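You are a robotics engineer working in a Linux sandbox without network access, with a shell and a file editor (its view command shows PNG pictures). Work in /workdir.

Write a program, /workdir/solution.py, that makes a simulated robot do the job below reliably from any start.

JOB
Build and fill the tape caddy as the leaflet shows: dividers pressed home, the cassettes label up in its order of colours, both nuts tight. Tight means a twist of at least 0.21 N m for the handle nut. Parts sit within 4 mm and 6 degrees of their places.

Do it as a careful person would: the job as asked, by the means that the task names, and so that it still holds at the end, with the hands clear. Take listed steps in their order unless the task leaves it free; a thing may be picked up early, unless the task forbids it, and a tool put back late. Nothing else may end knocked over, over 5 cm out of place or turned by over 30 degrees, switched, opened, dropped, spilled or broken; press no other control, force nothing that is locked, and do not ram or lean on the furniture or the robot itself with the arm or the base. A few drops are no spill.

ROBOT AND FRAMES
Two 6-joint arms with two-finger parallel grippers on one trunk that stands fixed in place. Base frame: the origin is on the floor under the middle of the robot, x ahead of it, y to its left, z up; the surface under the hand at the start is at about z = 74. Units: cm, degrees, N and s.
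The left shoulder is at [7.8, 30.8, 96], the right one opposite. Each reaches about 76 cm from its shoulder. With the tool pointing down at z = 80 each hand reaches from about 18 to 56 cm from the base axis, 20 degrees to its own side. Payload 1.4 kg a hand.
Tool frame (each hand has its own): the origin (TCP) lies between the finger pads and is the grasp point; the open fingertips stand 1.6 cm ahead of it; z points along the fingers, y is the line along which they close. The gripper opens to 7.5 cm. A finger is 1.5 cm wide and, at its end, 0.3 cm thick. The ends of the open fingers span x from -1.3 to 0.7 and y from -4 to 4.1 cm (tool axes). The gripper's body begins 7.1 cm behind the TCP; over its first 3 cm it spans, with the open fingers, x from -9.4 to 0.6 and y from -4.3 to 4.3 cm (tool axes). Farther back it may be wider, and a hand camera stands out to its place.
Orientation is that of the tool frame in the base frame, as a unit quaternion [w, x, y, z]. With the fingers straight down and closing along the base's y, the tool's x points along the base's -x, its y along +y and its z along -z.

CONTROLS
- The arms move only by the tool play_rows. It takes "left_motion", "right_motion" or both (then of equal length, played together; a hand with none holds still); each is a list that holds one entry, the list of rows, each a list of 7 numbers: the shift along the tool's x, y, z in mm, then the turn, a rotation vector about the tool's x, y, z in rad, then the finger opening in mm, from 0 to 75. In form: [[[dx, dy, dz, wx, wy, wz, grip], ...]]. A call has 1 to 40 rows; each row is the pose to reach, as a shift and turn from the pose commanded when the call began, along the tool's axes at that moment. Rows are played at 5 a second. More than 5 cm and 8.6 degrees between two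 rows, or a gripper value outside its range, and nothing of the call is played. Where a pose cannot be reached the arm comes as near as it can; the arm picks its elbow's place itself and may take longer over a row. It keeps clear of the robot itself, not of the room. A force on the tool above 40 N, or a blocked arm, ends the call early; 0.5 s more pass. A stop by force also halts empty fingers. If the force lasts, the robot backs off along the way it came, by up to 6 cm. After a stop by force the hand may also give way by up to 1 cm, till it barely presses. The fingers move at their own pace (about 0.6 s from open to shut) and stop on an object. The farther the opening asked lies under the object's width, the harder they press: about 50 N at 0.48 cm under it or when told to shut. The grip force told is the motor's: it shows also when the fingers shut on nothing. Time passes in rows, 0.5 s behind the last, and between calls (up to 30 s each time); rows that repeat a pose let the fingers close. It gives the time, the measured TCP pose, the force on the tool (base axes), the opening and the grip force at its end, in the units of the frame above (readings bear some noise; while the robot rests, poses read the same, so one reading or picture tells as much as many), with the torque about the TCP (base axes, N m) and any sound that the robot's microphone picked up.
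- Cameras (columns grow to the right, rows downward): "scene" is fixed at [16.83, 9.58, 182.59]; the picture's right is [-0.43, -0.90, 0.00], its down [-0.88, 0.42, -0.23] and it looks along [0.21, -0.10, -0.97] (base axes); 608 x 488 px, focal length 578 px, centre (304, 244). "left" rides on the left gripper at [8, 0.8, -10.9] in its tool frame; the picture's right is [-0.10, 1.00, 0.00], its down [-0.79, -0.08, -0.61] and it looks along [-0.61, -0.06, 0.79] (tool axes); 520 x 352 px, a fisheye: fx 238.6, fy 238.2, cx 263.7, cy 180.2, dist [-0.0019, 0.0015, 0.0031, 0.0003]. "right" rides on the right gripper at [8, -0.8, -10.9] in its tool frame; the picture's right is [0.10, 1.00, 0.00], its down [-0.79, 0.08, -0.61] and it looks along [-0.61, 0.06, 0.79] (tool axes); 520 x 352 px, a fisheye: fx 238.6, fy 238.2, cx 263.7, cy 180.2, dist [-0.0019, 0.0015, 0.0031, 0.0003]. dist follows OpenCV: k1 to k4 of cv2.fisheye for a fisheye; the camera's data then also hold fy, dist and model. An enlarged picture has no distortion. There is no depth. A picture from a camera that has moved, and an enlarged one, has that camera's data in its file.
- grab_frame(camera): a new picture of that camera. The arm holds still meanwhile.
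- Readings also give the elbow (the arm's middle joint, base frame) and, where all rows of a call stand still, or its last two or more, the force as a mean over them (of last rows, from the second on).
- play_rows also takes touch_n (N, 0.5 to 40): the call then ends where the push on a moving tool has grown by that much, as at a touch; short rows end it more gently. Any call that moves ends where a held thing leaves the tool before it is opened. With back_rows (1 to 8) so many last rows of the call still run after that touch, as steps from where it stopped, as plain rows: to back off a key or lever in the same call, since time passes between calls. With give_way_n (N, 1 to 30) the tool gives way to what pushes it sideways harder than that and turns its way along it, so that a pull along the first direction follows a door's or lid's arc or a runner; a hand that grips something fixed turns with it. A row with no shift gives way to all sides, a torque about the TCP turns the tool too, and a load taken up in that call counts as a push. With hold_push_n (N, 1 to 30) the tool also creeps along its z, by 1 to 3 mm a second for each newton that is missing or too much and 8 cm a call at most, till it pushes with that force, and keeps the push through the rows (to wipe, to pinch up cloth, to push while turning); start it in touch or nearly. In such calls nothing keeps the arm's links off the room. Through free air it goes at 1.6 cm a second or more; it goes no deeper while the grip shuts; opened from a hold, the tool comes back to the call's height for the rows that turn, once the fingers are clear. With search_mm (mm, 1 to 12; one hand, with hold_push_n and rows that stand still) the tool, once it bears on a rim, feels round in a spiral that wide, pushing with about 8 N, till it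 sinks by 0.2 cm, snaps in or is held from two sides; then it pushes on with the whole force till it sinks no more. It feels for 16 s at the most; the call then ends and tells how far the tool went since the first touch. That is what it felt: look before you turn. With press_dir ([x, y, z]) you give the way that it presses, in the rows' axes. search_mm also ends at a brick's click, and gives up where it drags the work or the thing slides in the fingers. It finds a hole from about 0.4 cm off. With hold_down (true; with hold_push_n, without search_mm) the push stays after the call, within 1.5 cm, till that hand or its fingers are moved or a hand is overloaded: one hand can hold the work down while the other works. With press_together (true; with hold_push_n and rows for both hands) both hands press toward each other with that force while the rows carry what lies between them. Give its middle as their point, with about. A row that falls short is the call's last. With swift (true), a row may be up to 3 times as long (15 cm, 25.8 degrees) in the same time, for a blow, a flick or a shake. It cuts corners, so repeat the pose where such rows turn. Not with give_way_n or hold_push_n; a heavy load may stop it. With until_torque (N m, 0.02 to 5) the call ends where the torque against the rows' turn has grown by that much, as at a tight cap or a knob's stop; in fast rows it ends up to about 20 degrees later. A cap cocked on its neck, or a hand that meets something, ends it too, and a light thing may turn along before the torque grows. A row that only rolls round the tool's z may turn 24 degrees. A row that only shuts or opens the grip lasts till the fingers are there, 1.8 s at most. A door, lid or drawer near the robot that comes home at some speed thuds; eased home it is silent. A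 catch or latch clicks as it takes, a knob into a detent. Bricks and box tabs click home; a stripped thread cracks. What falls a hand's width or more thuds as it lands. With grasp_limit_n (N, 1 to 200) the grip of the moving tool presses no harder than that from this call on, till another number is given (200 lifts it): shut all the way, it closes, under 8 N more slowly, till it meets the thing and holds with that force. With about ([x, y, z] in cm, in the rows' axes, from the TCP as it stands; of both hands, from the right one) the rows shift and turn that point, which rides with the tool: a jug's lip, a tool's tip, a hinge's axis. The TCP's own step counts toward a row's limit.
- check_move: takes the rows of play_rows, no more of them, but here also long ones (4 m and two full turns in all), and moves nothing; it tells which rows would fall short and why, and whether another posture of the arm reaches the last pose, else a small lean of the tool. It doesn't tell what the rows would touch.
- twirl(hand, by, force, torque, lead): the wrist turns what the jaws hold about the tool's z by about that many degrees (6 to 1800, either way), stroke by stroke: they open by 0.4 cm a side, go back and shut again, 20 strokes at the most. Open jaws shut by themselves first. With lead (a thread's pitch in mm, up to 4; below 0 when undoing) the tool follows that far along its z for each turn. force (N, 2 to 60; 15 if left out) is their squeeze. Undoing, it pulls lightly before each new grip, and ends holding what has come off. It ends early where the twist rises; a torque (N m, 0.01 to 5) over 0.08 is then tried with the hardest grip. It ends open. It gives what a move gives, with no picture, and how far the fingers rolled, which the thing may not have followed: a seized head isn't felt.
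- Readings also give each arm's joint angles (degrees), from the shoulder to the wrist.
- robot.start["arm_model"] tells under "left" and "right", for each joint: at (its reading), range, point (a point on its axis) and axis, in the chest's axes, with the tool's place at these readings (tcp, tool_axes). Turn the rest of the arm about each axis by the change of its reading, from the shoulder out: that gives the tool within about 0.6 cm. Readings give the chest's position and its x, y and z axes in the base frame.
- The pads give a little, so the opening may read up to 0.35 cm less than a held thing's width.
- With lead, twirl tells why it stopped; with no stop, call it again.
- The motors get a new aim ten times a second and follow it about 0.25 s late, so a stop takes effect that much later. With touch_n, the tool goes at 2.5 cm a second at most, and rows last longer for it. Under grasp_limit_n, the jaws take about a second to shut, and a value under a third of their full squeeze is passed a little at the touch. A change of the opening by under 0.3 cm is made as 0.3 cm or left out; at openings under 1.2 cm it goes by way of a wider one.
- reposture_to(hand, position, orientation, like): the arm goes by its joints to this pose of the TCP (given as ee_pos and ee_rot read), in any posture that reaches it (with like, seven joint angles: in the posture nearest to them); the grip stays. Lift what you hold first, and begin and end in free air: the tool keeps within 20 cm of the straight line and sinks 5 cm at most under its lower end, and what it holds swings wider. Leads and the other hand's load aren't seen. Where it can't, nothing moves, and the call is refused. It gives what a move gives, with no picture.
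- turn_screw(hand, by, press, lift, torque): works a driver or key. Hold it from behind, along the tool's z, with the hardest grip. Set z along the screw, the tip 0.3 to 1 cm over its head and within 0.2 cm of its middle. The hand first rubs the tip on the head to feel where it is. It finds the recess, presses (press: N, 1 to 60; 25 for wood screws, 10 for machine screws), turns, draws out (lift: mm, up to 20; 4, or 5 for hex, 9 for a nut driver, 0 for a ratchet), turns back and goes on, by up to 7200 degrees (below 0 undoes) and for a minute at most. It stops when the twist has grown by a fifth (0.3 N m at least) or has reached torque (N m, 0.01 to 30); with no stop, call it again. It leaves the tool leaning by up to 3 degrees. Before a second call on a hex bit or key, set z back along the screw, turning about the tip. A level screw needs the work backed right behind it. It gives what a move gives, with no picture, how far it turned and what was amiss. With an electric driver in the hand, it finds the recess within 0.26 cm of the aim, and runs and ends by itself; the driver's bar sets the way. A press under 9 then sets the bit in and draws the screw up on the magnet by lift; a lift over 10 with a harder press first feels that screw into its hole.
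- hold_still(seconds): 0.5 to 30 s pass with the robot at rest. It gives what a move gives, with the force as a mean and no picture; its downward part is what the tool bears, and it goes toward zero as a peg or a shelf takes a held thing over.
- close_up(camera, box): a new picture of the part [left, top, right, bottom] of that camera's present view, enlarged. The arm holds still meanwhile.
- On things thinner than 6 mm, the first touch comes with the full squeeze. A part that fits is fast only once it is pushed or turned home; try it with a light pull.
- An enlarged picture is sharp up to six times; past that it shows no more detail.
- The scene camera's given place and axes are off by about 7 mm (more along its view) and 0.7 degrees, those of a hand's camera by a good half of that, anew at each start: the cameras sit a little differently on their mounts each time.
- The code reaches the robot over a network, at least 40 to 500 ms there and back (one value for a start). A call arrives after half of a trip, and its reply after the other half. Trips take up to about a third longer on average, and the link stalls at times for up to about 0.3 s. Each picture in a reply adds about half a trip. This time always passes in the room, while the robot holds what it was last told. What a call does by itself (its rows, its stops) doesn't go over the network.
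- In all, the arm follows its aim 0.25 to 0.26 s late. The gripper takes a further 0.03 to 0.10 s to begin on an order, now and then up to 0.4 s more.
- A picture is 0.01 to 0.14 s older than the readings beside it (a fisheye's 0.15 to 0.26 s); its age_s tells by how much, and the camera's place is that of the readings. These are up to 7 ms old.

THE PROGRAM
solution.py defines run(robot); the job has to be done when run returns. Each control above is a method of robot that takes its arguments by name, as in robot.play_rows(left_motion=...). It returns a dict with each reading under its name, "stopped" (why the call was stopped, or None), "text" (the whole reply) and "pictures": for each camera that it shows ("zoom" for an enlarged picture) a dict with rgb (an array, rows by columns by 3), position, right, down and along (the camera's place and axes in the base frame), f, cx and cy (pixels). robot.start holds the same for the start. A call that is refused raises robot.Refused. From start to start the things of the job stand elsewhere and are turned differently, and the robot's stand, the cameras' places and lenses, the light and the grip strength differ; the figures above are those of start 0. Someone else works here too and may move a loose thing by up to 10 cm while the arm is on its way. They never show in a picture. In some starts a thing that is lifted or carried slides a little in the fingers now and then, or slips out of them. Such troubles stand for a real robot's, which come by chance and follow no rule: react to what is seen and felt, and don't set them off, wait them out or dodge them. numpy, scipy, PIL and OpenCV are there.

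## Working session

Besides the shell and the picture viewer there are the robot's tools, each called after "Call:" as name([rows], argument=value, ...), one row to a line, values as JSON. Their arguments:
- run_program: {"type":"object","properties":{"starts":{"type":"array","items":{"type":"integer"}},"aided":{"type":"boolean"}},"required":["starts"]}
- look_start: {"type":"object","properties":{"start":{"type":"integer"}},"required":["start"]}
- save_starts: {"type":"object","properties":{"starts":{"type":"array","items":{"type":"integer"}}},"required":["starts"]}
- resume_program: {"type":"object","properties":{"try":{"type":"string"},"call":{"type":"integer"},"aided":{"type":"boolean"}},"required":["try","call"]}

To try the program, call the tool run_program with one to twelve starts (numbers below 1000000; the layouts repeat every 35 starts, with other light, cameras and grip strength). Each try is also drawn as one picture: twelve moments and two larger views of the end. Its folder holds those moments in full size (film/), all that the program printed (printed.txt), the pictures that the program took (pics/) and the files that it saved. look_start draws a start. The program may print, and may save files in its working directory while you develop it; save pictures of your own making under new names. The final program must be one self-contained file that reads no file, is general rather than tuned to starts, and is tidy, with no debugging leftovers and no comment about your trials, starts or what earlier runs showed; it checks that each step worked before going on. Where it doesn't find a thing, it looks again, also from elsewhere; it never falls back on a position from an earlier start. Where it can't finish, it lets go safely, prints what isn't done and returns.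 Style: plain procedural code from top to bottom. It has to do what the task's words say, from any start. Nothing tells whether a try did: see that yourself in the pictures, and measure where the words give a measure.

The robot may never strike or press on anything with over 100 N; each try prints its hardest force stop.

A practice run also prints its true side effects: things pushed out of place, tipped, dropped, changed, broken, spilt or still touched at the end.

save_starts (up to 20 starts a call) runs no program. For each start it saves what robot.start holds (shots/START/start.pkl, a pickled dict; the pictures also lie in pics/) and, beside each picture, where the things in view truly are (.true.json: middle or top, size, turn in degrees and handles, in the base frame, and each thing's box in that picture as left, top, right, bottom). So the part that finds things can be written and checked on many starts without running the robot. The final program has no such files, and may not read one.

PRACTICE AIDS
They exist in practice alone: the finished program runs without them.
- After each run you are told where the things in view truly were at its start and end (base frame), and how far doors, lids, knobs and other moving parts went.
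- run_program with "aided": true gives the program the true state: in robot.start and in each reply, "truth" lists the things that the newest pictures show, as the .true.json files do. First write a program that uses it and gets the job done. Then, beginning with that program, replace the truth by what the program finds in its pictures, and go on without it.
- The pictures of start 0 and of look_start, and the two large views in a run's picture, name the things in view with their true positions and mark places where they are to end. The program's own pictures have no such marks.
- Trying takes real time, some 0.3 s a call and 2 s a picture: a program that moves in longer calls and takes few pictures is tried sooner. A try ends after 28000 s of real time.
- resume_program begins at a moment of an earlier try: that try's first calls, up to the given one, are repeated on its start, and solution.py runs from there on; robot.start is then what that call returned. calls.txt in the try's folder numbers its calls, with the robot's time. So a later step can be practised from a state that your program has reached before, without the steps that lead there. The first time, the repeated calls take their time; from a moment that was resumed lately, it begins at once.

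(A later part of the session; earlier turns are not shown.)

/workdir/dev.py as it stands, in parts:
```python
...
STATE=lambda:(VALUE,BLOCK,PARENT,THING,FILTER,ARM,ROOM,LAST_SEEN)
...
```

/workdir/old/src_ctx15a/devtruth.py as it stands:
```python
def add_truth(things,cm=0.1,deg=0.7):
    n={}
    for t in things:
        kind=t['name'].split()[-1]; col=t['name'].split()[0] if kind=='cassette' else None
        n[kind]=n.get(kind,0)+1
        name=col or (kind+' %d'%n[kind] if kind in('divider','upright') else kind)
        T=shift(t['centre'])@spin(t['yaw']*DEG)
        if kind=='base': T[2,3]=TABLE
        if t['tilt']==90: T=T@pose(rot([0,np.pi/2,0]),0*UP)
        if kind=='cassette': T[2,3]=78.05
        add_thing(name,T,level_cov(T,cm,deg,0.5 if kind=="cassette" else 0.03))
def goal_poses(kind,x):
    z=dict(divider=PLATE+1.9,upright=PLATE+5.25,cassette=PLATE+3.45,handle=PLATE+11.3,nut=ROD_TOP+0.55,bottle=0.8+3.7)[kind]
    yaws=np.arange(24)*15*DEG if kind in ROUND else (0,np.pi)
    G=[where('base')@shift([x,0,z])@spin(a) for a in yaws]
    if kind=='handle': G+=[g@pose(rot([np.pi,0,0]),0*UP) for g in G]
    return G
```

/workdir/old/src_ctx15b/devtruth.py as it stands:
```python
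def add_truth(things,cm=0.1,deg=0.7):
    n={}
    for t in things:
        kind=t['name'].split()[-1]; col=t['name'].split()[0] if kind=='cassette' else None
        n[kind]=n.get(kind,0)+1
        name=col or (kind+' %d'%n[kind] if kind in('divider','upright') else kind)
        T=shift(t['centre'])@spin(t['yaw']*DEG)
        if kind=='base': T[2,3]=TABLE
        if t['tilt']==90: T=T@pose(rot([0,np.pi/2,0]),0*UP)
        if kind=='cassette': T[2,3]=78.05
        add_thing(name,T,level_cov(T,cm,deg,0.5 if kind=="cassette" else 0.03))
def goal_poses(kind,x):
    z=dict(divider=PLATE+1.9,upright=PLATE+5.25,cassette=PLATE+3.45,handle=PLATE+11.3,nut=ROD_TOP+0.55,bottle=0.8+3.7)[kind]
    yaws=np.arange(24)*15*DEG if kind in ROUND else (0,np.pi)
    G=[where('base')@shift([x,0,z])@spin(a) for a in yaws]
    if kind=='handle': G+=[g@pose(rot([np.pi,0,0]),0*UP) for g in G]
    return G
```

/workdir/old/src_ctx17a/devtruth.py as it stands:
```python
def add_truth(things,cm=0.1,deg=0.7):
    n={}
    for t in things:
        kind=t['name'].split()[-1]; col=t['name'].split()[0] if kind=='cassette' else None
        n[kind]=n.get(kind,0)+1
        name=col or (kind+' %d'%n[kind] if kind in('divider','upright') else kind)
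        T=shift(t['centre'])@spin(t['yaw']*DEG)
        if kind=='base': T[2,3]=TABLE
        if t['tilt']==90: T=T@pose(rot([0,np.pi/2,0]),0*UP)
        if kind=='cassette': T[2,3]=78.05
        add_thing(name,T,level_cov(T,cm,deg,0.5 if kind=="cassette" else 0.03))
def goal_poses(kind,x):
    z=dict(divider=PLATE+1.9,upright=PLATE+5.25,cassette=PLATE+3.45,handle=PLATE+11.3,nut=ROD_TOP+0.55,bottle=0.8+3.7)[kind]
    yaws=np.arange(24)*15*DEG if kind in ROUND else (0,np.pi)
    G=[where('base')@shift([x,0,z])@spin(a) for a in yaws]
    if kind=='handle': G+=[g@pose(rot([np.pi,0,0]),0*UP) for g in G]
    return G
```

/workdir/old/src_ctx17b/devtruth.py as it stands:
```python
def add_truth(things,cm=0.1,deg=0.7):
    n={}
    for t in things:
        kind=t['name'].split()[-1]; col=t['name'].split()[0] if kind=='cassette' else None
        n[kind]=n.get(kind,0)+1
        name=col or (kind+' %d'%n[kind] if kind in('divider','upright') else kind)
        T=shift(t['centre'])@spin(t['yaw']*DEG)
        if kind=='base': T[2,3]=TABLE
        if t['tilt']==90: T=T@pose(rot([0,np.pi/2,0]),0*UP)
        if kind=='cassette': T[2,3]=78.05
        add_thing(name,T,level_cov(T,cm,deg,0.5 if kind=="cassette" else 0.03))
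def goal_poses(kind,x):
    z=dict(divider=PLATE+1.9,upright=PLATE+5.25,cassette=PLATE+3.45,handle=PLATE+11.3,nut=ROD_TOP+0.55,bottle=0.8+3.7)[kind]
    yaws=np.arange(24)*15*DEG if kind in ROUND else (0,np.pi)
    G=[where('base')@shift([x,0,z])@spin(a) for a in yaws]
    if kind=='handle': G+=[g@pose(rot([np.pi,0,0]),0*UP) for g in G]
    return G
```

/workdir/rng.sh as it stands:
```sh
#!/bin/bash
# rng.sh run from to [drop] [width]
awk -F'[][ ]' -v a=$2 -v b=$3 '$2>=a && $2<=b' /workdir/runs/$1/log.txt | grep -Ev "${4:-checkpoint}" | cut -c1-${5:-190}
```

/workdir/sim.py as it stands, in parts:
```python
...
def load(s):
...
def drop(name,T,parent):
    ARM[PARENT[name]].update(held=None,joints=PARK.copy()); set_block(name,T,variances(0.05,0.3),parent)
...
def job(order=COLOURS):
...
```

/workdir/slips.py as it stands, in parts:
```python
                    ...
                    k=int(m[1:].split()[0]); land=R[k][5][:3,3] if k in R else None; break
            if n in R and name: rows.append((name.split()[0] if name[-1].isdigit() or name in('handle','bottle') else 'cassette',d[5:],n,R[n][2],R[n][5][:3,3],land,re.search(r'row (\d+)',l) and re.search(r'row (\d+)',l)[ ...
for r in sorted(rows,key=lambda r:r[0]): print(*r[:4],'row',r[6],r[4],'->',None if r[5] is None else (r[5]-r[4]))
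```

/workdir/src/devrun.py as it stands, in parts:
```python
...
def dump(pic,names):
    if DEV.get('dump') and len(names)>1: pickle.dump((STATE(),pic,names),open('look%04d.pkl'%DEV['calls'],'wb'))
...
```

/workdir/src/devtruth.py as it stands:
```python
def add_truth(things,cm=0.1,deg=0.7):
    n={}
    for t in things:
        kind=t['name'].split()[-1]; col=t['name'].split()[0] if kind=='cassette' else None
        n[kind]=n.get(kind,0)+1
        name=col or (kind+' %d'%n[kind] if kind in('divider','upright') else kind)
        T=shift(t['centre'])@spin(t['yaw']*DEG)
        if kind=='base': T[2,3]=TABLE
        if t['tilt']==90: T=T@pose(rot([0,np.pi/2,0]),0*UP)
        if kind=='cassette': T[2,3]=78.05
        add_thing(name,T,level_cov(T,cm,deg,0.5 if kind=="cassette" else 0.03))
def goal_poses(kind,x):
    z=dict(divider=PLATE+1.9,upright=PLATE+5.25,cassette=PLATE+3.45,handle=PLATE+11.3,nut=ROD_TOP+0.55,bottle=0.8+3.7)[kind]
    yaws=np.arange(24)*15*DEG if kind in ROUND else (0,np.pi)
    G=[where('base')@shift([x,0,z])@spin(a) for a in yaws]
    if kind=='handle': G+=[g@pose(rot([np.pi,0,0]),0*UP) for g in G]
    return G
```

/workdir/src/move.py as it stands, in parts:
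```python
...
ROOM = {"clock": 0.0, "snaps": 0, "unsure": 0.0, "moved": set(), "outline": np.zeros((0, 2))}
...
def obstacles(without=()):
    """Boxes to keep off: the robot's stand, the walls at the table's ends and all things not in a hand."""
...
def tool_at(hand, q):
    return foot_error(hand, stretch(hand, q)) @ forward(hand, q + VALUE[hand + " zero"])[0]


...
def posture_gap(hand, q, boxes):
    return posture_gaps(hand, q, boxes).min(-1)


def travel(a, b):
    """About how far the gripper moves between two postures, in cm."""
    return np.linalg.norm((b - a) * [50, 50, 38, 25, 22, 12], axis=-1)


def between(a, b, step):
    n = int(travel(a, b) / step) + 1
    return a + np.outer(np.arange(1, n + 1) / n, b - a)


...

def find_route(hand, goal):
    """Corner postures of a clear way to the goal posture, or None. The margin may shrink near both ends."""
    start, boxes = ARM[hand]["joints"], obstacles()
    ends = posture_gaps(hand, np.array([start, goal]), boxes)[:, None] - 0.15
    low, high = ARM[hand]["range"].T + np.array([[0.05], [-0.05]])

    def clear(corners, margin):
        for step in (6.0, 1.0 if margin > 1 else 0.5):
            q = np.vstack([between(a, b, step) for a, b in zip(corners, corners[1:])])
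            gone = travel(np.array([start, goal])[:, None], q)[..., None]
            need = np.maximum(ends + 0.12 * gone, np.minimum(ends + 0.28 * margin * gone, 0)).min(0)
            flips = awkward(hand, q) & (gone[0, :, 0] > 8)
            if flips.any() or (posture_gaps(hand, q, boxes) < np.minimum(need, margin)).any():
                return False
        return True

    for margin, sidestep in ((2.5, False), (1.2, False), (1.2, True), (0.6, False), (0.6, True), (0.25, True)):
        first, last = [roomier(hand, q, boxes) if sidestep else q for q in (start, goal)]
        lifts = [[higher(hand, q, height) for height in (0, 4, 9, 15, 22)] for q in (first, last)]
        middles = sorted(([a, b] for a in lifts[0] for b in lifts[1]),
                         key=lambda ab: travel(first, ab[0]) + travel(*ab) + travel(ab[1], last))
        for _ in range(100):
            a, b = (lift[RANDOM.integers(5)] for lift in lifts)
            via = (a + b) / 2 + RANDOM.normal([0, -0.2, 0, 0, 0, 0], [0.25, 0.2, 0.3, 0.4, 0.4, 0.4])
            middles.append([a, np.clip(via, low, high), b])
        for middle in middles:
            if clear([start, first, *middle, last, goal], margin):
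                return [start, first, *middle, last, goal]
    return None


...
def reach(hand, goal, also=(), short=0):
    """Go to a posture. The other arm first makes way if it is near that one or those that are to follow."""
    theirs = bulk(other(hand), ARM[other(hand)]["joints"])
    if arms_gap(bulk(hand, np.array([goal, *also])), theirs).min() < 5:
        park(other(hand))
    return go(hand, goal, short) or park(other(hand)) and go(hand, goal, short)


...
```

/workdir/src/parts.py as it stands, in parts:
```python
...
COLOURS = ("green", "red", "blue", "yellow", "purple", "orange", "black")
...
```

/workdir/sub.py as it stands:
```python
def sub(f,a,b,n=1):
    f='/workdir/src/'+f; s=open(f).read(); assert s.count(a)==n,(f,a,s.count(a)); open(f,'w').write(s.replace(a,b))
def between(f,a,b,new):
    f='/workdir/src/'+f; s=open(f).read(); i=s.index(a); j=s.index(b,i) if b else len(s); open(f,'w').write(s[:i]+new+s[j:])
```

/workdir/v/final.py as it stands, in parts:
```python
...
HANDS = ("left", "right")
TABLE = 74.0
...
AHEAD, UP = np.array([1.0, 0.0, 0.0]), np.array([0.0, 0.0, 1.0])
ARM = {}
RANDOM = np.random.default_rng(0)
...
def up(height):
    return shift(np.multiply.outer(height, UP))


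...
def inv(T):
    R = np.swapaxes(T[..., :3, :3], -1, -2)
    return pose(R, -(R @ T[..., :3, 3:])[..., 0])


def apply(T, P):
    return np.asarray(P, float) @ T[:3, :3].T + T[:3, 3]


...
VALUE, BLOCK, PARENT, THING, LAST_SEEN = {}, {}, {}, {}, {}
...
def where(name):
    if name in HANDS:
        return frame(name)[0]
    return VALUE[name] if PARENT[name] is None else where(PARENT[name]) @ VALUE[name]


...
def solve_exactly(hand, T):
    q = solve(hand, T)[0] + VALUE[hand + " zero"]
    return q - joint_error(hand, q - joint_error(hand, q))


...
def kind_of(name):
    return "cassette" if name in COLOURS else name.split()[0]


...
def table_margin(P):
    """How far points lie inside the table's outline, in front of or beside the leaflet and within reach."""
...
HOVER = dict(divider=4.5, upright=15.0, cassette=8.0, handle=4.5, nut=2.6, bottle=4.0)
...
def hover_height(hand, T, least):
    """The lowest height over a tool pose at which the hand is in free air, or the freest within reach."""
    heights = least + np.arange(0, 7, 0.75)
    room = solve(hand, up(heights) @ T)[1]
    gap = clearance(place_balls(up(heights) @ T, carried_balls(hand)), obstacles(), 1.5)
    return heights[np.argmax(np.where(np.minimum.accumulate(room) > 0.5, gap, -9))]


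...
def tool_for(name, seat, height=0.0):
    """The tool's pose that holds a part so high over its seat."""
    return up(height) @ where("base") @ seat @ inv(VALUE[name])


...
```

```bash
cd /workdir && cat sim.py; cat src/devjob.py src/devrun.py; grep -n "def solve" -A22 src/kin.py src/state.py | head -70
```

```text
# offline planner-level run of the job: parts teleport
exec(open('dev.py').read())
def load(s):
    import glob
    room=dict(ROOM); f=sorted(glob.glob(f'runs/0[2-9]?_start{s}/state00??.pkl'),key=lambda f:(-int(f[5:8]),f)); restore(f[0] if f and int(f[0][5:8])>25 else f'v/world{s}.pkl'); ROOM.update(clock=0,snaps=0,unsure=0.0,planned=[],moved=set()); LAST_SEEN.clear()
    for h in HANDS: ARM[h].update(claims=[],force=np.zeros(3),unrest=[1.0],adrift=False,held=None,joints=PARK.copy())
    for n in list(THING):
        T=VALUE[n]; par=PARENT[n]
        if kind_of(n)=='nut': T=up(0.75-where(n)[2,3]+74)@where(n)
        add_thing(n,T,level_cov(T,0.1,1),par); THING[n]['oriented']=1.0
    if 'rack' in THING and any(c in THING for c in COLOURS): THING['rack']['shape']=THING['rack']['shape'][:1]
OUT=[]
def log(*w):
    if VERB: print(*[('%.3g'%x if isinstance(x,float) else x) for x in w])
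    if w[0]=='PLAN': OUT.append('%s:%s%.1f'%(w[1][:3]+w[1][-1]*w[1][-1].isdigit(),''.join(s[0][0] for s in w[3]),w[2]))
    if w[0] in('FAILED','SHUT IN'): OUT.append('**%s %s**'%w[:2])
    if w[0]=='ASIDE PLAN': OUT.append('<aside %s %s>'%(w[1],w[2]))
VERB=os.environ.get('V')
def check_table(): return True
def search(names): return all(n in THING for n in names)
def pick(name,hand,start,G,width):
    VALUE[name]=start; PARENT[name]=None; ARM[hand]['joints']=solve_exactly(hand,start@G); attach(name,hand); VALUE[name]=inv(G); ARM[hand].update(held=name,gap=width); THING[name]['width']=width; return True
def grip(name,hand,G,width,opening): return close_in(name,hand,G,opening)
def close_in(name,hand,G,opening):
    HK[:]=[apply(where(name)@G,1.6*UP)]
    ARM[hand]['joints']=solve_exactly(hand,where(name)@G); T=where(hand); OUT.append('<drag %s %s z=%.1f axis %s y %s>'%(name,hand,T[2,3],T[:3,2].round(2),T[:3,1].round(2))); return True
def follow(hand,poses): HK.append(apply(poses[-2],1.6*UP)); ARM[hand]['joints']=solve_exactly(hand,poses[-1])
def rise(hand,h): ARM[hand]['joints']=PARK.copy()
relax=set_grip=relocate=check_things=lambda *a,**k:True
HK=[]
def forget(name):
    T=where(name); d=(HK[1]-HK[0])*[1,1,0]; d-=0.7*unit(d)
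    if name=='handle':
        s=(HK[0]-T[:3,3])@T[:3,0]; n=np.cross(UP,T[:3,0]); v=d@n; VALUE[name]=shift(n*v*60/(60+s*s))@about(T[:3,3],v*s/(60+s*s))@T
    else: VALUE[name]=shift(d)@T
    OUT.append('(%s -> %s)'%(HK[0].round(),where(name)[:2,[0,3]].round(2).tolist()))
def drop(name,T,parent):
    ARM[PARENT[name]].update(held=None,joints=PARK.copy()); set_block(name,T,variances(0.05,0.3),parent)
def put(name,goal): drop(name,goal,None); return True
def fit(name,seat): drop(name,seat,'base'); return True
def tighten(name,whim):
    b=best_stroke(name,whim); OUT.append('[%s]'%('%s %.0f/%.0f'%(b[0][0],np.degrees(b[2]-b[3]),np.degrees(np.arccos(-b[1][2,2]))) if b else 'NONE')); return bool(b)
def job(order=COLOURS):
    undone=[n for n in DIVIDERS + UPRIGHTS + list(COLOURS) + ["handle"] + NUTS + ["bottle"] if n in THING]
    miss=[n for n in DIVIDERS + UPRIGHTS + list(COLOURS) + ["handle"] + NUTS + ["bottle"] if n not in THING]
    if miss: OUT.append('(missing %s)'%miss)
    for names,seats,height in steps_for(order):
        names=[n for n in names if n in THING]
        if 'handle' in undone: draw_base()
        make_room([n for n in undone if n not in names or n in DIVIDERS],height)
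        left=do_step(names,seats) if names else []
        undone=[n for n in undone if n in left or n not in names]
        if left: OUT.append('**LEFT %s**'%left)
if __name__=='__main__':
  for s in map(int,sys.argv[1:]):
    load(s); OUT.clear(); t0=time.time(); job()
    print(s,where('base')[:2,3].round(),' '.join(OUT),'t %.0f'%(time.time()-t0),flush=True)

def rest_of_job():
    undone = DIVIDERS + UPRIGHTS + list(COLOURS) + ["handle"] + NUTS + ["bottle"]
    for names,seats,height in steps_for(ROOM['order']):
        done=[n for n in names if PARENT.get(n)=='base' and n in THING and not (n in NUTS and VALUE[n][2,3]>14.95)]
        seats=[x for x in seats if not any(abs(VALUE[n][0,3]-x)<1 for n in done)]
        todo=[n for n in names if n not in done]
        if todo and PARENT.get('handle')!='base': draw_base()
        if todo: make_room([name for name in undone if name not in names or name in DIVIDERS], height)
        if EARLY: break
        left=do_step(todo,seats)
        undone = [name for name in undone if name in left or name not in names]
        if left: log('LEFT',left); print('LEFT',left); break
    clear_hands()
    checkpoint('end')
def run(robot):
    dev_begin(robot)
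    try:
        if RESUME: restore(RESUME); take_in(robot.start) if 'left_ee_pos' in robot.start else 0
        else:
            start_filter(robot.start); ROOM['order']=survey()
            log('ORDER',ROOM['order'],'missing',[n for n in LOOSE if n not in THING]); checkpoint()
        if ROOM['order']: rest_of_job()
    except Exception: log('CRASH',traceback.format_exc()); print('CRASH'); checkpoint('crash')
RESUME=None
EARLY=False


import sys,pickle,time,os,traceback
np.set_printoptions(precision=2,suppress=True,linewidth=200)
DEV=dict(n=0,calls=0,t0=time.time(),clock=0,file=None,rec=[])
def log(*w):
    print('[%d %.0fs %.0f]'%(DEV['calls'],DEV['clock'],time.process_time()),*[('%.3g'%x if isinstance(x,float) else x) for x in w],file=DEV['file'],flush=True)
def bgr(pic,scale=1): return cv2.resize(np.ascontiguousarray(pic['rgb'][...,::-1]),None,fx=scale,fy=scale,interpolation=cv2.INTER_CUBIC if scale>=1 else cv2.INTER_AREA)
def dots(im,uv,scale=1,col=(0,0,255),r=14):
    for u in uv: cv2.circle(im,(int(((u[0]+.5)*scale-.5)*16),int(((u[1]+.5)*scale-.5)*16)),r,col,-1,cv2.LINE_AA,4)
    return im
def draw(pic,names=None,scale=1,im=None,col=(0,0,255),step=9.0):
    if im is None: im=bgr(pic,scale)
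    for n in names or THING:
        T=relative(pic['camera']+' camera',n)[0]
        m=edge_samples(pic,T,THING[n]['shape'],surroundings(pic,[n]),step)
        dots(im,project(pic,apply(T,m['X'])),scale,col)
    return im
def keep(pic,names,tag=''):
    im=draw(pic,names) if names else bgr(pic); cv2.putText(im,'%d %s %s'%(DEV['calls'],pic['camera'],tag),(4,16),0,0.55,(255,0,255),2)
    cv2.imwrite('o%04d.jpg'%DEV['calls'],im,[1,80])
STATE=lambda:(VALUE,BLOCK,PARENT,THING,FILTER,ARM,ROOM,LAST_SEEN)
def dump(pic,names):
    if DEV.get('dump') and len(names)>1: pickle.dump((STATE(),pic,names),open('look%04d.pkl'%DEV['calls'],'wb'))
def checkpoint(tag=''):
    pickle.dump(DEV['rec'],open('rec.pkl','wb'))
    pickle.dump(STATE(),open('state%04d.pkl'%DEV['calls'],'wb')); log('checkpoint',tag)
def restore(path):
    for d,s in zip(STATE(),pickle.load(open(path,'rb'))): d.clear(); d.update(s)
    DEV['calls']=int(path[-8:-4])
    for h in HANDS:
        if h+' stretch' not in VALUE: set_block(h+' stretch',np.zeros(6),STRETCH)
class Spy:
    def __init__(s,robot): s.r=robot; s.start=robot.start; s.Refused=robot.Refused
    def __getattr__(s,name):
        f=getattr(s.r,name)
        def call(**kw):
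            r=f(**kw); DEV['calls']+=1; DEV['clock']=r.get('clock',DEV['clock'])
            if 'truth' in r: DEV['truth']=r['truth']
            odd={k:v for k,v in r.items() if not k.startswith(('left_','right_','chest','head pan')) and 'joints allow' not in k and 'cx and cy' not in k and not k.startswith('stopped in') and k not in('clock','pictures','text','truth','taken','stops so far') and v is not None}
            if name=='play_rows':
                h='left' if 'left_motion' in kw else 'right'; row=np.array(kw[h+'_motion'][0][-1]); C=moved(ARM[h]['command'],np.r_[row[:3]/10,row[3:6]])
                DEV['rec'].append((DEV['calls'],h,sys._getframe(2).f_code.co_name,sys._getframe(3).f_code.co_name,C,read_pose(r,h),r.get(h+'_mean force',r[h+'_force']),r[h+'_wrist_torque'],r[h+'_finger_gap']))
            if odd: log(name,'ODD',odd)
            return r
        return call
def dev_begin(robot):
    DEV['file']=open('log.txt','w'); LINK['robot']=Spy(robot)
src/state.py:126:def solve(hand, T):
src/state.py-127-    """Rough joint readings that bring the true tool to the poses T, and the room left to the limits."""
src/state.py-128-    zero = VALUE[hand + " zero"]
src/state.py-129-    q, room = map(np.array, inverse(hand, inv(foot_error(hand)) @ T, zero))
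src/state.py-130-    far = (stretch(hand, q) > 0) & (room > -10)
src/state.py-131-    for _ in range(3 * far.any()):
src/state.py-132-        q[far], room[far] = inverse(hand, inv(foot_error(hand, stretch(hand, q[far]))) @ T[far], zero)
src/state.py-133-    return q, room
src/state.py-134-
src/state.py-135-
src/state.py:136:def solve_exactly(hand, T):
src/state.py-137-    q = solve(hand, T)[0] + VALUE[hand + " zero"]
src/state.py-138-    return q - joint_error(hand, q - joint_error(hand, q))
src/state.py-139-
src/state.py-140-
src/state.py-141-def turn_block(name, F):
src/state.py-142-    """Give a thing other axes, turned by F, without changing what is known of it."""
src/state.py-143-    A, own, P = adjoint(inv(F)), BLOCK[name], FILTER["cov"]
src/state.py-144-    VALUE[name] = VALUE[name] @ F
src/state.py-145-    P[own, :] = A @ P[own, :]
src/state.py-146-    P[:, own] = P[:, own] @ A.T
src/state.py-147-
src/state.py-148-
src/state.py-149-def tie(name, to, noise):
src/state.py-150-    """Make a new thing's error follow that of the frame it was found from, but for the noise."""
src/state.py-151-    _, H, cov = relative(to, name)
src/state.py-152-    P, gain = FILTER["cov"], np.zeros(H.T.shape)
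src/state.py-153-    gain[BLOCK[name]] = np.linalg.solve(cov + noise, H @ P).T[BLOCK[name]]
src/state.py-154-    A = np.eye(len(P)) - gain @ H
src/state.py-155-    FILTER["cov"] = A @ P @ A.T + gain @ noise @ gain.T
src/state.py-156-
src/state.py-157-
src/state.py-158-def attach(name, parent):
```

```bash
cd /workdir && export OMP_NUM_THREADS=1 OPENBLAS_NUM_THREADS=1 && cp -r src old/src_ctx18a && cat > carrygen.py <<'E'
import sys
args=sys.argv[1:]; __name__='x'
exec(open('sim.py').read())
CASES=[]
def case(name,T):
    hand=PARENT[name]; kind=kind_of(name)
    h=HOVER[kind]+0.5 if kind=='cassette' else 3.5
    ARM[hand]['joints']=solve_exactly(hand,up(h)@where(hand)); ARM[hand]['grip']=0
    CASES.append(pickle.dumps((STATE(),hand,name,solve_exactly(hand,T))))
def put(name,goal):
    T=goal@inv(VALUE[name]); case(name,up(hover_height(PARENT[name],T,2.5))@T); drop(name,goal,None); return True
def fit(name,seat): case(name,tool_for(name,seat,HOVER[kind_of(name)])); drop(name,seat,'base'); return True
def tighten(n,w): return True
for s in map(int,args):
    load(s); CASES.clear(); job(); pickle.dump(CASES,open(f'v/carry{s}.pkl','wb')); print(s,len(CASES),flush=True)
E
(python carrygen.py 55 26 84 107 > v/cg1.txt 2>&1 &  python carrygen.py 114 108 29 144 > v/cg2.txt 2>&1; wait); cat v/cg1.txt v/cg2.txt
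```

```text
55 28
26 27
84 32
107 29
114 29
108 28
29 29
144 28
```

```bash
cd /workdir && export OMP_NUM_THREADS=1 OPENBLAS_NUM_THREADS=1 && cat > carry.py <<'E'
exec(open('dev.py').read())
import glob
rows=[]
for f in sorted(glob.glob('v/carry*.pkl'))[int(sys.argv[1])::2]:
    for c in pickle.load(open(f,'rb')):
        st,hand,name,goal=pickle.loads(c)
        for d,s in zip(STATE(),st): d.clear(); d.update(s)
        t=time.process_time(); r=find_route(hand,goal); t=time.process_time()-t
        if r is None: print(f,name,'NO ROUTE'); continue
        q=np.vstack([between(a,b,1.0) for a,b in zip(r,r[1:]) if travel(a,b)>0.1]); P=(tool_at(hand,q)@VALUE[name])[:,:3,3]
        rows.append((max(P[0,2],P[-1,2]),P[:,2].mean(),P[:,2].max(),len(q),t,table_margin(P).min(),posture_gap(hand,q[len(q)//4:-len(q)//4],obstacles()).min()))
        if len(sys.argv)>2: print(f[7:-4],name,np.array(rows[-1]).round(1),[int(tool_at(hand,x)[2,3]) for x in r])
pickle.dump(rows,open('v/rows%s.pkl'%sys.argv[1],'wb'))
E
cat > carry.sh <<'E'
export OMP_NUM_THREADS=1 OPENBLAS_NUM_THREADS=1
python carry.py 0 v > v/c0.txt 2>&1 & python carry.py 1 v > v/c1.txt 2>&1; wait
grep -hE "NO ROUTE|Error" v/c0.txt v/c1.txt
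python -c "
import pickle,numpy as np
np.set_printoptions(precision=1,suppress=True)
r=np.array(pickle.load(open('v/rows0.pkl','rb'))+pickle.load(open('v/rows1.pkl','rb')))
print(len(r),'ends mean max len cpu edge gap'); print(r.mean(0)); print(np.percentile(r,[5,50,75,90,99],axis=0)); print('weighted z',(r[:,1]*r[:,3]).sum()/r[:,3].sum())"
E
bash carry.sh; head -60 v/c0.txt
```

```text
230 ends mean max len cpu edge gap
[85.4 90.6 97.7 84.2  0.1  9.9  2.9]
[[ 79.2  81.6  83.1  44.    0.    3.9   2.5]
 [ 83.3  91.2  97.9  82.5   0.    9.9   3. ]
 [ 88.2  94.6 103.3 101.    0.1  13.1   3. ]
 [ 92.7  97.  108.8 120.    0.2  16.6   3. ]
 [ 97.3  99.3 115.1 140.    1.   18.7   3. ]]
weighted z 91.16545683022011
107 divider 2 [79.4 86.8 92.5 84.   0.1  5.9  2.6] [80, 80, 84, 93, 78, 78]
107 nut 2 [79.3 82.5 83.2 75.   0.  11.8  2.6] [80, 80, 84, 83, 79, 79]
107 bottle [82.9 91.6 96.9 86.   0.1 13.1  3. ] [82, 82, 97, 89, 80, 80]
107 divider 1 [79.  81.6 87.5 81.   0.4  5.   2. ] [79, 79, 88, 84, 80, 80]
107 divider 1 [ 83.2  92.8  98.3 113.    0.1   5.9   3. ] [81, 81, 90, 100, 85, 85]
107 divider 4 [80.  81.3 84.  73.   0.   2.2  2.8] [79, 79, 83, 84, 80, 80]
107 divider 4 [83.4 87.  93.2 72.   0.1  5.7  3. ] [82, 82, 82, 95, 84, 84, 84]
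107 divider 5 [ 79.9  91.  101.9  78.    0.1   7.1   3. ] [79, 79, 83, 104, 82, 82]
107 divider 5 [83.  85.4 87.  71.   0.   7.   2.9] [83, 83, 87, 88, 84, 84]
107 divider 3 [ 80.3  91.2 101.5  94.    0.1   5.7   3. ] [80, 80, 102, 95, 80, 80]
107 divider 3 [80.8 84.5 93.8 96.   0.   5.2  3. ] [82, 82, 82, 95, 80, 80]
107 divider 3 [82.9 92.3 98.1 60.   0.1  5.7  3. ] [81, 81, 96, 99, 84, 84]
107 divider 6 [ 80.   93.4 102.2 108.    0.2   7.    3. ] [80, 80, 80, 101, 104, 82, 82]
107 divider 6 [83.1 91.5 98.1 75.   0.1  7.   3. ] [82, 82, 91, 99, 84, 84]
107 divider 2 [ 79.9  87.9  93.6 101.    0.1   5.5   2.6] [79, 79, 94, 86, 82, 82]
107 divider 2 [83.1 90.5 98.1 68.   0.4  5.5  1.7] [83, 83, 87, 99, 84, 84]
107 upright 1 [ 96.9  94.2 101.3  75.    0.   13.5   3. ] [87, 87, 91, 104, 100, 100]
107 upright 2 [ 97.3  99.2 113.4 110.    0.1  10.5   3. ] [86, 86, 90, 115, 100, 100]
107 green [ 88.   98.7 110.  111.    0.2   8.4   3. ] [89, 89, 89, 112, 90, 90]
107 red [87.9 93.4 97.2 65.   0.   8.4  3. ] [89, 89, 93, 99, 90, 90]
107 blue [ 88.   98.8 111.1  67.    0.    8.2   3. ] [89, 89, 89, 112, 90, 90]
107 yellow [88.  93.9 97.2 78.   0.   8.2  2.7] [90, 90, 94, 100, 91, 91]
107 purple [ 88.   95.2 103.5  82.    0.    9.1   3. ] [89, 89, 89, 105, 90, 90]
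107 orange [ 88.1  96.8 103.6  87.    0.    7.9   3. ] [89, 89, 93, 105, 90, 90]
107 black [ 88.1  98.7 109.  118.    0.1   8.4   3. ] [89, 89, 111, 90, 90, 90]
107 handle [92.3 89.6 96.4 69.   0.1  6.4  3. ] [80, 80, 89, 97, 93, 93]
107 nut 2 [92.8 90.7 93.7 59.   0.  11.7  3. ] [79, 79, 94, 94, 94, 94]
107 nut 1 [92.6 91.1 93.9 44.   0.  18.4  3. ] [80, 80, 95, 94, 94, 94]
107 bottle [83.  82.1 83.  47.   0.  18.1  3. ] [83, 83, 83, 84, 84, 84]
114 divider 4 [ 80.2  90.1  94.8 120.    0.1   4.7   3. ] [80, 80, 95, 97, 82, 82]
114 divider 4 [80.6 80.2 80.6 25.   0.   6.2  3. ] [81, 81, 81, 80, 80, 80]
114 divider 4 [ 82.9  89.6  97.9 133.    0.6   6.1   2.3] [82, 82, 91, 98, 83, 83]
114 divider 6 [ 84.   84.4  87.6 113.    0.   16.6   3. ] [79, 79, 88, 85, 85, 85]
114 divider 6 [82.9 90.  98.  83.   0.  14.3  3. ] [81, 81, 85, 99, 84, 84]
114 divider 3 [79.8 84.  93.8 88.   0.   9.9  3. ] [80, 80, 95, 78, 78, 78]
114 divider 3 [ 78.8  93.1 111.7 134.    0.2  10.3   3. ] [79, 79, 79, 112, 89, 80, 80]
114 divider 3 [82.8 84.8 86.8 44.   0.  10.2  2.7] [81, 81, 85, 88, 84, 84]
114 divider 2 [ 78.9  92.7 108.4 113.    0.1   9.4   3. ] [79, 79, 88, 109, 80, 80, 80]
114 divider 2 [82.9 90.3 98.1 98.   0.  12.7  3. ] [81, 81, 85, 99, 84, 84]
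114 divider 5 [79.3 81.8 82.9 64.   0.  13.4  3. ] [79, 79, 83, 84, 80, 80]
114 divider 5 [80.6 81.9 84.  62.   0.  14.4  3. ] [81, 81, 85, 84, 80, 80]
114 divider 5 [ 82.9  90.9 104.9 123.    1.1  16.    2.1] [83, 83, 83, 105, 83, 83]
114 divider 1 [ 79.2  98.7 120.6 135.    0.1   6.9   3. ] [79, 79, 79, 120, 101, 79, 79]
114 divider 1 [ 82.9  93.1 105.4  85.    0.   11.5   3. ] [81, 81, 85, 106, 84, 84]
114 nut 2 [80. 88. 94. 73.  0.  8.  3.] [80, 80, 95, 88, 79, 79]
114 upright 1 [96.7 95.6 97.8 77.   0.  15.   3. ] [87, 87, 96, 100, 100, 100]
114 upright 2 [ 96.6  92.4 100.5  84.    0.    5.9   3. ] [87, 87, 87, 104, 100, 100]
114 green [ 87.9  94.7 102.9  80.    0.1  17.    3. ] [89, 89, 89, 105, 90, 90]
114 red [ 87.9  95.2 103.6  60.    0.   18.2   3. ] [90, 90, 90, 106, 91, 91]
114 blue [87.9 94.9 97.1 65.   0.  14.9  3. ] [89, 89, 98, 99, 90, 90]
114 yellow [ 87.9  98.6 110.9  74.    0.   17.6   3. ] [89, 89, 89, 112, 90, 90]
114 purple [ 88.   95.  103.1  78.    0.   15.5   3. ] [89, 89, 89, 105, 90, 90]
114 orange [ 88.   96.7 103.4  86.    0.   15.9   3. ] [89, 89, 93, 105, 90, 90]
114 black [ 88.   98.5 108.9 120.    0.1  15.5   3. ] [89, 89, 111, 90, 90, 90]
114 handle [92.3 90.6 96.3 60.   0.   6.1  3. ] [79, 79, 88, 97, 93, 93]
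114 nut 2 [92.6 90.1 93.5 50.   0.  10.3  3. ] [79, 79, 94, 93, 93, 93]
114 nut 1 [92.5 88.9 96.5 62.   0.  13.6  3. ] [80, 80, 80, 98, 94, 94]
114 bottle [ 82.8  87.2  96.3 114.    0.2   1.7   3. ] [83, 83, 98, 82, 84, 84, 84]
26 divider 2 [80.2 88.3 92.8 85.   0.1 11.3  2.7] [80, 80, 89, 93, 78, 78]
26 divider 1 [80.1 81.6 83.8 76.   0.   6.6  2.5] [80, 80, 84, 85, 81, 81]
```

```bash
cd /workdir && export OMP_NUM_THREADS=1 OPENBLAS_NUM_THREADS=1 && cat > e.py <<'E'
exec(open('dev.py').read())
import glob
for f in sorted(glob.glob('v/carry*.pkl')):
    out=[]
    for c in pickle.load(open(f,'rb')):
        st,hand,name,goal=pickle.loads(c)
        for d,s in zip(STATE(),st): d.clear(); d.update(s)
        if name in COLOURS:
            G=inv(VALUE[name]); out.append('%s y%.1f z%.1f l%.0f'%(hand[0],*apply(G,UP)[1:],np.degrees(np.arccos(-G[2,2]))))
    print(f[7:-4],where('base')[:2,3].round(),where('rack')[:2,3].round(),ROOM['outline'][:,0].min().round(),' | '.join(out))
E
python e.py; ./rng.sh 052_start26 985 1003 "track|checkpoint"; ls runs/052_start26/o099* runs/052_start26/o100*; grep -n "SIZE" src/shapes.py src/parts.py | head -5
```

```text
107 [52.  4.] [42. 37.] 33.0 l y4.6 z1.7 l45 | l y1.1 z1.7 l15 | l y1.1 z1.7 l15 | l y1.1 z2.5 l20 | l y1.1 z1.7 l25 | l y1.1 z1.7 l30 | l y4.5 z1.7 l40
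108 [50. -2.] [41. 30.] 28.0 l y4.6 z1.7 l45 | l y0.0 z2.6 l15 | l y1.1 z1.7 l15 | l y2.3 z2.5 l20 | l y-0.0 z1.7 l30 | l y1.1 z1.7 l35 | l y4.5 z1.7 l40
114 [46. -1.] [41. 31.] 24.0 l y-4.5 z1.7 l45 | l y-1.1 z2.6 l5 | l y0.0 z1.7 l10 | l y-1.1 z1.7 l10 | l y-0.0 z1.7 l20 | l y-1.1 z1.7 l25 | l y-4.6 z1.7 l40
144 [54. -1.] [39. 32.] 29.0 l y4.5 z1.7 l10 | l y-1.1 z1.7 l15 | l y-4.5 z1.7 l20 | l y-4.6 z1.7 l40 | l y2.3 z2.6 l60 | r y-4.5 z0.8 l60 | l y-0.0 z1.7 l25 | r y-4.6 z1.7 l40
26 [49. -6.] [42. 27.] 28.0 l y4.6 z1.7 l45 | l y1.1 z2.5 l20 | l y1.1 z2.5 l25 | l y4.5 z1.7 l25 | l y1.1 z1.7 l35 | l y4.5 z1.7 l40 | l y4.6 z1.7 l45
29 [52. -6.] [40. 26.] 29.0 l y-4.6 z1.7 l40 | l y-2.3 z2.6 l20 | l y-4.6 z1.7 l25 | l y0.0 z2.6 l40 | l y-4.6 z1.7 l40 | l y1.1 z2.6 l55 | l y-1.1 z1.7 l10 | r y-4.5 z1.7 l50
55 [56. -3.] [42. 25.] 36.0 r y-4.5 z0.8 l65 | l y-4.5 z1.7 l50 | r y-1.1 z2.6 l40 | l y-4.6 z1.7 l40 | l y-2.3 z1.7 l35 | l y-1.1 z1.7 l35 | l y-4.6 z1.7 l40
84 [47. -2.] [29. 27.] 19.0 l y1.1 z1.7 l10 | l y-4.5 z0.8 l50 | l y0.0 z2.6 l5 | l y1.1 z2.6 l45 | r y3.4 z1.7 l30 | l y4.5 z1.7 l35 | l y-1.1 z2.5 l25 | l y-1.1 z1.7 l25 | l y4.6 z1.7 l25 | l y-1.1 z2.5 l25 | l y4.5 z1.7 l40
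[990 1571s 182] settled 1 0.111 [-1.4  0.7  0.2]
[995 1577s 182] settled 0 0.0733 [ 0.  -0.3  1. ]
[996 1579s 182] gripped orange 1.67 1.7
[997 1582s 182] play_rows ODD {'stopped': 'stopped in row 11 (left hand): the held thing left the tool; the commanded pose is now the measured one'}
[998 1583s 182] reposture_to ODD {'heard': 'thud'}
[999 1584s 182] LOST orange
[999 1584s 182] SETBACK pick
[1002 1588s 183] guesses cassette []
[1002 1588s 184] guesses cassette []
runs/052_start26/o0995.jpg
runs/052_start26/o1000.jpg
runs/052_start26/o1002.jpg
runs/052_start26/o1004.jpg
runs/052_start26/o1009.jpg
src/parts.py:8:SIZE = dict(divider=(1.4, 6.0, 3.8), upright=(2.0, 5.6, 10.5), cassette=(1.7, 10.9, 6.9), handle=(27.0, 2.6, 1.6),
src/parts.py:17:    shape = [box([0, 0, PLATE / 2], SIZE["base"], "brown", 0.02), hole([RECESS, 0, PLATE], 1.62)]
src/parts.py:33:        return [box([0, 0, 0], SIZE[kind], "pale", 0.08)]
src/parts.py:35:        return [box([0, 0, 0], SIZE[kind], "brown", 0.05), hole([0, 0, 5.25], 0.47), hole([0, 0, -5.25], 0.47)]
src/parts.py:37:        return [box([0, 0, 0], SIZE[kind], "pale", 0.08)] + [
```

```bash
cd /workdir && export OMP_NUM_THREADS=1 OPENBLAS_NUM_THREADS=1 && grep -n "def table_margin" -A12 src/*.py | cut -d- -f3- | head -20; cat build.py | head -20; cat > e.py <<'E'
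from sub import *
sub('move.py','''def find_route(hand, goal):''','''def route_costs(hand, routes):
    """The lengths of routes (n, corners, 6). With a part in hand, a stretch counts the more the higher it leads and
    the nearer to the table's edge or to the end of the arms' reach."""
    a, b, held = routes[:, :-1], routes[:, 1:], ARM[hand]["held"]
    if not held:
        return travel(a, b).sum(1)
    P = (tool_at(hand, a + np.multiply.outer([0.1, 0.3, 0.5, 0.7, 0.9], b - a)) @ VALUE[held])[..., :3, 3]
    out = np.min([np.linalg.norm((P - ARM[h]["foot"])[..., :2], axis=-1) for h in HANDS], 0)
    risk = np.exp(-3 * np.clip(table_margin(P), 0, np.maximum(70 - out, 1)) / np.maximum(P[..., 2] - TABLE, 1))
    return (travel(a, b) * (1 + 25 * risk.mean(0))).sum(1)


def find_route(hand, goal):''')
sub('move.py','''        middles = sorted(([a, b] for a in lifts[0] for b in lifts[1]),
                         key=lambda ab: travel(first, ab[0]) + travel(*ab) + travel(ab[1], last))
        for _ in range(100):
            a, b = (lift[RANDOM.integers(5)] for lift in lifts)
            via = (a + b) / 2 + RANDOM.normal([0, -0.2, 0, 0, 0, 0], [0.25, 0.2, 0.3, 0.4, 0.4, 0.4])
            middles.append([a, np.clip(via, low, high), b])
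        for middle in middles:
            if clear([start, first, *middle, last, goal], margin):
                return [start, first, *middle, last, goal]
''','''        routes = np.array([[start, first, a, (a + b) / 2, b, last, goal] for a in lifts[0] for b in lifts[1]] * 5)
        detours = RANDOM.normal([0, -0.2, 0, 0, 0, 0], [0.25, 0.2, 0.3, 0.4, 0.4, 0.4], (100, 6))
        routes[25:, 3] = np.clip(routes[25:, 3] + detours, low, high)
        extra = np.r_[np.ones(25), np.full(100, 1.2 if ARM[hand]["held"] else 100)]
        for route in routes[np.argsort(extra * route_costs(hand, routes))]:
            if clear(route, margin):
                return list(route)
''')
E
python - <<'E'
s=open('/workdir/carry.py').read()
s=s.replace("rows.append((","out=np.min([np.linalg.norm((P-ARM[h]['foot'])[:,:2],axis=1) for h in HANDS],0); risk=np.exp(-3*np.clip(table_margin(P),0,np.maximum(70-out,1))/(P[:,2]-74)).sum()\n        rows.append((risk,")
open('/workdir/carry.py','w').write(s)
E
bash carry.sh; python e.py; bash carry.sh
```

```text
src/find.py:69:def table_margin(P):
    """How far points lie inside the table's outline, in front of or beside the leaflet and within reach."""
    margin = -(P[..., :2] @ ROOM["sides"][:, :2].T + ROOM["sides"][:, 2]).max(-1)
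    if "leaflet" in THING:
        T = where("leaflet")
        back, aside = np.moveaxis((P[..., :2] - T[:2, 3]) @ unit(T[:2, :2].T).T, -1, 0)
        away = np.min([np.linalg.norm((P - ARM[hand]["foot"])[..., :2], axis=-1) for hand in HANDS], 0)
        margin = np.min([margin, np.maximum(-7.5 - back, np.abs(aside) - 22), 80 - away], 0)
    return margin


def evidence(pic, kind, colour):
    """Three maps. For a thing's top and for its sides: up to 1 where a pixel has their colour and nothing known
import sys
mods='kin state cam shapes parts track look find move plan goal survey act fit screw drag job'.split()+sys.argv[1:]
open('/workdir/solution.py','w').write(''.join(open(f'/workdir/src/{m}.py').read() for m in mods))
230 ends mean max len cpu edge gap
[ 9.1 85.4 90.6 97.7 84.2  0.1  9.9  2.9]
[[  0.2  79.2  81.6  83.1  44.    0.    3.9   2.5]
 [  7.6  83.3  91.2  97.9  82.5   0.    9.9   3. ]
 [ 13.2  88.2  94.6 103.3 101.    0.1  13.1   3. ]
 [ 18.8  92.7  97.  108.8 120.    0.2  16.6   3. ]
 [ 29.9  97.3  99.3 115.1 140.    1.   18.7   3. ]]
weighted z 85.6460516539264
230 ends mean max len cpu edge gap
[ 6.8 85.4 89.8 96.2 82.3  0.1  9.9  2.9]
[[  0.2  79.1  81.4  83.   45.    0.    3.8   2.6]
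 [  4.9  83.3  90.   97.1  82.    0.1   9.9   3. ]
 [  9.   88.2  94.2 101.4  98.8   0.1  13.4   3. ]
 [ 13.5  92.7  95.7 104.3 113.    0.2  16.8   3. ]
 [ 34.8  97.3 102.2 118.7 137.1   1.   19.8   3. ]]
weighted z 85.59960085508936
```

```bash
cd /workdir && export OMP_NUM_THREADS=1 OPENBLAS_NUM_THREADS=1 && cp src/move.py v/move_a.py; cat > e.py <<'E'
from sub import *
sub('move.py','''            if clear(route, margin):
                return list(route)
''','''            if clear(route, margin):
                return list(bettered(route) if ARM[hand]["held"] else route)
''')
sub('move.py','''    for margin, sidestep in (''','''    def bettered(route):
        for corner in (3, 2, 4) * 3:
            routes = np.array([route] * 24)
            routes[1:, corner] = np.clip(route[corner] + RANDOM.normal(0, 0.13, (23, 6)), low, high)
            route = next(routes[k] for k in np.argsort(route_costs(hand, routes)) if k == 0 or clear(routes[k], 2.95))
        return route

    for margin, sidestep in (''')
E
python e.py; bash carry.sh; cat v/c0.txt v/c1.txt | sed 's/\[ */[/' | sort -t'[' -k2 -n -r | head -12
```

```text
230 ends mean max len cpu edge gap
[ 3.5 85.4 87.5 93.2 79.8  0.3 10.3  2.9]
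[[  0.1  79.   80.7  82.6  44.    0.1   4.2   2.5]
 [  2.7  83.3  87.8  94.8  78.    0.3  10.    3. ]
 [  4.7  88.2  91.3  97.8  95.    0.4  13.6   3. ]
 [  7.6  92.7  93.1 100.1 113.    0.5  17.4   3. ]
 [ 18.8  97.3  95.9 107.8 130.7   1.2  19.5   3. ]]
weighted z 85.60646592806168
144 orange [21.4  88.2  98.6 110.2 113.    1.6  10.8   3. ] [88, 88, 88, 100, 111, 89, 89]
144 nut 1 [20.6 80.  89.4 94.1 86.   1.1  3.9  1.9] [80, 80, 95, 92, 93, 78, 78]
55 bottle [19.2  83.2  94.5 104.3  84.    0.9   4.4   2.4] [82, 82, 104, 95, 83, 83, 83]
55 green [17.6  88.3  96.3 103.3 113.    0.4   6.    2.6] [88, 88, 88, 98, 104, 89, 89]
55 divider 2 [14.6  79.1  88.3  94.9 113.    0.4   2.1   3. ] [79, 79, 92, 95, 84, 79, 79]
55 black [14.   88.   92.2 109.2 143.    0.5   6.3   3. ] [89, 89, 90, 88, 111, 90, 90]
107 upright 2 [14.   97.3  96.8 103.2 106.    0.4  17.9   3. ] [86, 86, 86, 106, 103, 100, 100]
55 red [12.7  88.2  92.6  96.1 114.    0.3   6.2   3. ] [89, 89, 89, 98, 94, 90, 90]
114 divider 4 [12.6  79.8  87.1  94.8 117.    0.5   5.3   3. ] [80, 80, 80, 88, 97, 82, 82]
55 yellow [11.1 88.1 93.2 98.2 90.   0.2  6.1  3. ] [89, 89, 89, 96, 100, 90, 90]
29 nut 1 [10.9 79.9 88.4 97.3 76.   1.   3.8  2.3] [80, 80, 80, 98, 87, 78, 78]
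26 upright 2 [10.8  97.3  93.2 101.2 119.    0.4  11.9   3. ] [88, 88, 88, 97, 105, 101, 101]
```

```bash
cd /workdir && export OMP_NUM_THREADS=1 OPENBLAS_NUM_THREADS=1 && cat > e.py <<'E'
from sub import *
sub('move.py','''            route = next(routes[k] for k in np.argsort(route_costs(hand, routes)) if k == 0 or clear(routes[k], 2.95))
''','''            route = next(routes[k] for k in np.argsort(route_costs(hand, routes))
                         if k == 0 or clear(routes[k, corner - 1:corner + 2], 2.95, 0.3))
''')
sub('move.py','def clear(corners, margin):','def clear(corners, margin, slope=0.12):')
sub('move.py','ends + 0.12 * gone','ends + slope * gone')
E
python e.py; bash carry.sh; cat v/c0.txt v/c1.txt | sed 's/\[ */[/' | sort -t'[' -k2 -n -r | head -8; grep -h bottle v/c?.txt
```

```text
230 ends mean max len cpu edge gap
[ 3.7 85.4 87.6 93.4 80.1  0.3 10.3  2.9]
[[  0.1  78.9  80.6  82.7  43.    0.1   4.3   2.7]
 [  2.7  83.3  87.6  95.2  79.5   0.2   9.8   3. ]
 [  4.9  88.2  91.7  98.3  95.    0.3  13.6   3. ]
 [  8.1  92.7  93.4 100.8 114.    0.5  17.6   3. ]
 [ 16.9  97.3  96.  105.7 128.7   1.2  19.9   3. ]]
weighted z 85.59571593418715
144 nut 1 [18.8 80.  89.7 94.1 89.   1.   3.9  3. ] [80, 80, 95, 93, 93, 78, 78]
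84 divider 1 [18.2  83.   95.8 115.9 115.    0.7   5.4   3. ] [81, 81, 90, 116, 84, 84, 84]
29 divider 2 [17.5  83.3  91.7 102.7 128.    0.5   2.9   3. ] [82, 82, 99, 103, 84, 84, 84]
144 orange [15.6  88.2  95.6 101.6 115.    1.2  10.8   3. ] [88, 88, 88, 100, 104, 89, 89]
55 red [14.7  88.2  94.1  99.2 115.    0.3   6.2   3. ] [89, 89, 89, 97, 101, 90, 90]
55 divider 2 [14.6  79.1  88.3  94.9 113.    0.3   2.1   3. ] [79, 79, 92, 95, 84, 79, 79]
55 black [14.4  88.   91.8 106.6 148.    0.5   6.3   3. ] [89, 89, 92, 85, 108, 90, 90]
107 upright 2 [14.   97.3  96.8 103.2 106.    0.3  17.9   3. ] [86, 86, 86, 106, 103, 100, 100]
107 bottle [ 1.3 82.1 86.8 91.7 75.   0.2 13.3  3. ] [82, 82, 84, 91, 91, 80, 80]
107 bottle [ 0.1 83.  82.1 83.  48.   0.  18.1  3. ] [83, 83, 83, 83, 84, 84, 84]
114 bottle [ 2.9 82.8 85.3 91.  80.   0.1  2.4  3. ] [83, 83, 83, 92, 84, 84, 84]
26 bottle [ 1.  83.1 84.  87.  83.   0.2  5.5  3. ] [83, 83, 84, 88, 84, 84, 84]
55 bottle [10.5 82.4 82.  82.5 92.   0.2  4.5  3. ] [82, 82, 82, 82, 80, 80, 80]
55 bottle [ 11.2  82.9  92.7 103.3  83.    0.8   5.    3. ] [82, 82, 103, 95, 84, 83, 83]
108 bottle [ 0.  83.1 82.4 83.1 20.   0.  18.6  2.9] [83, 83, 83, 84, 84, 84, 84]
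144 bottle [ 0.9 83.  82.4 83.  20.   0.1  6.6  2.9] [83, 83, 83, 83, 84, 84, 84]
29 bottle [ 0.7 83.1 82.4 83.1 66.   0.   4.7  2.7] [83, 83, 83, 83, 84, 84, 84]
84 bottle [  0.7  81.7  83.6  88.3 103.    0.2  10.    3. ] [81, 81, 81, 81, 88, 80, 80]
84 bottle [  4.7  83.   92.7 101.   77.    0.5  10.4   3. ] [82, 82, 92, 101, 89, 83, 83]
```

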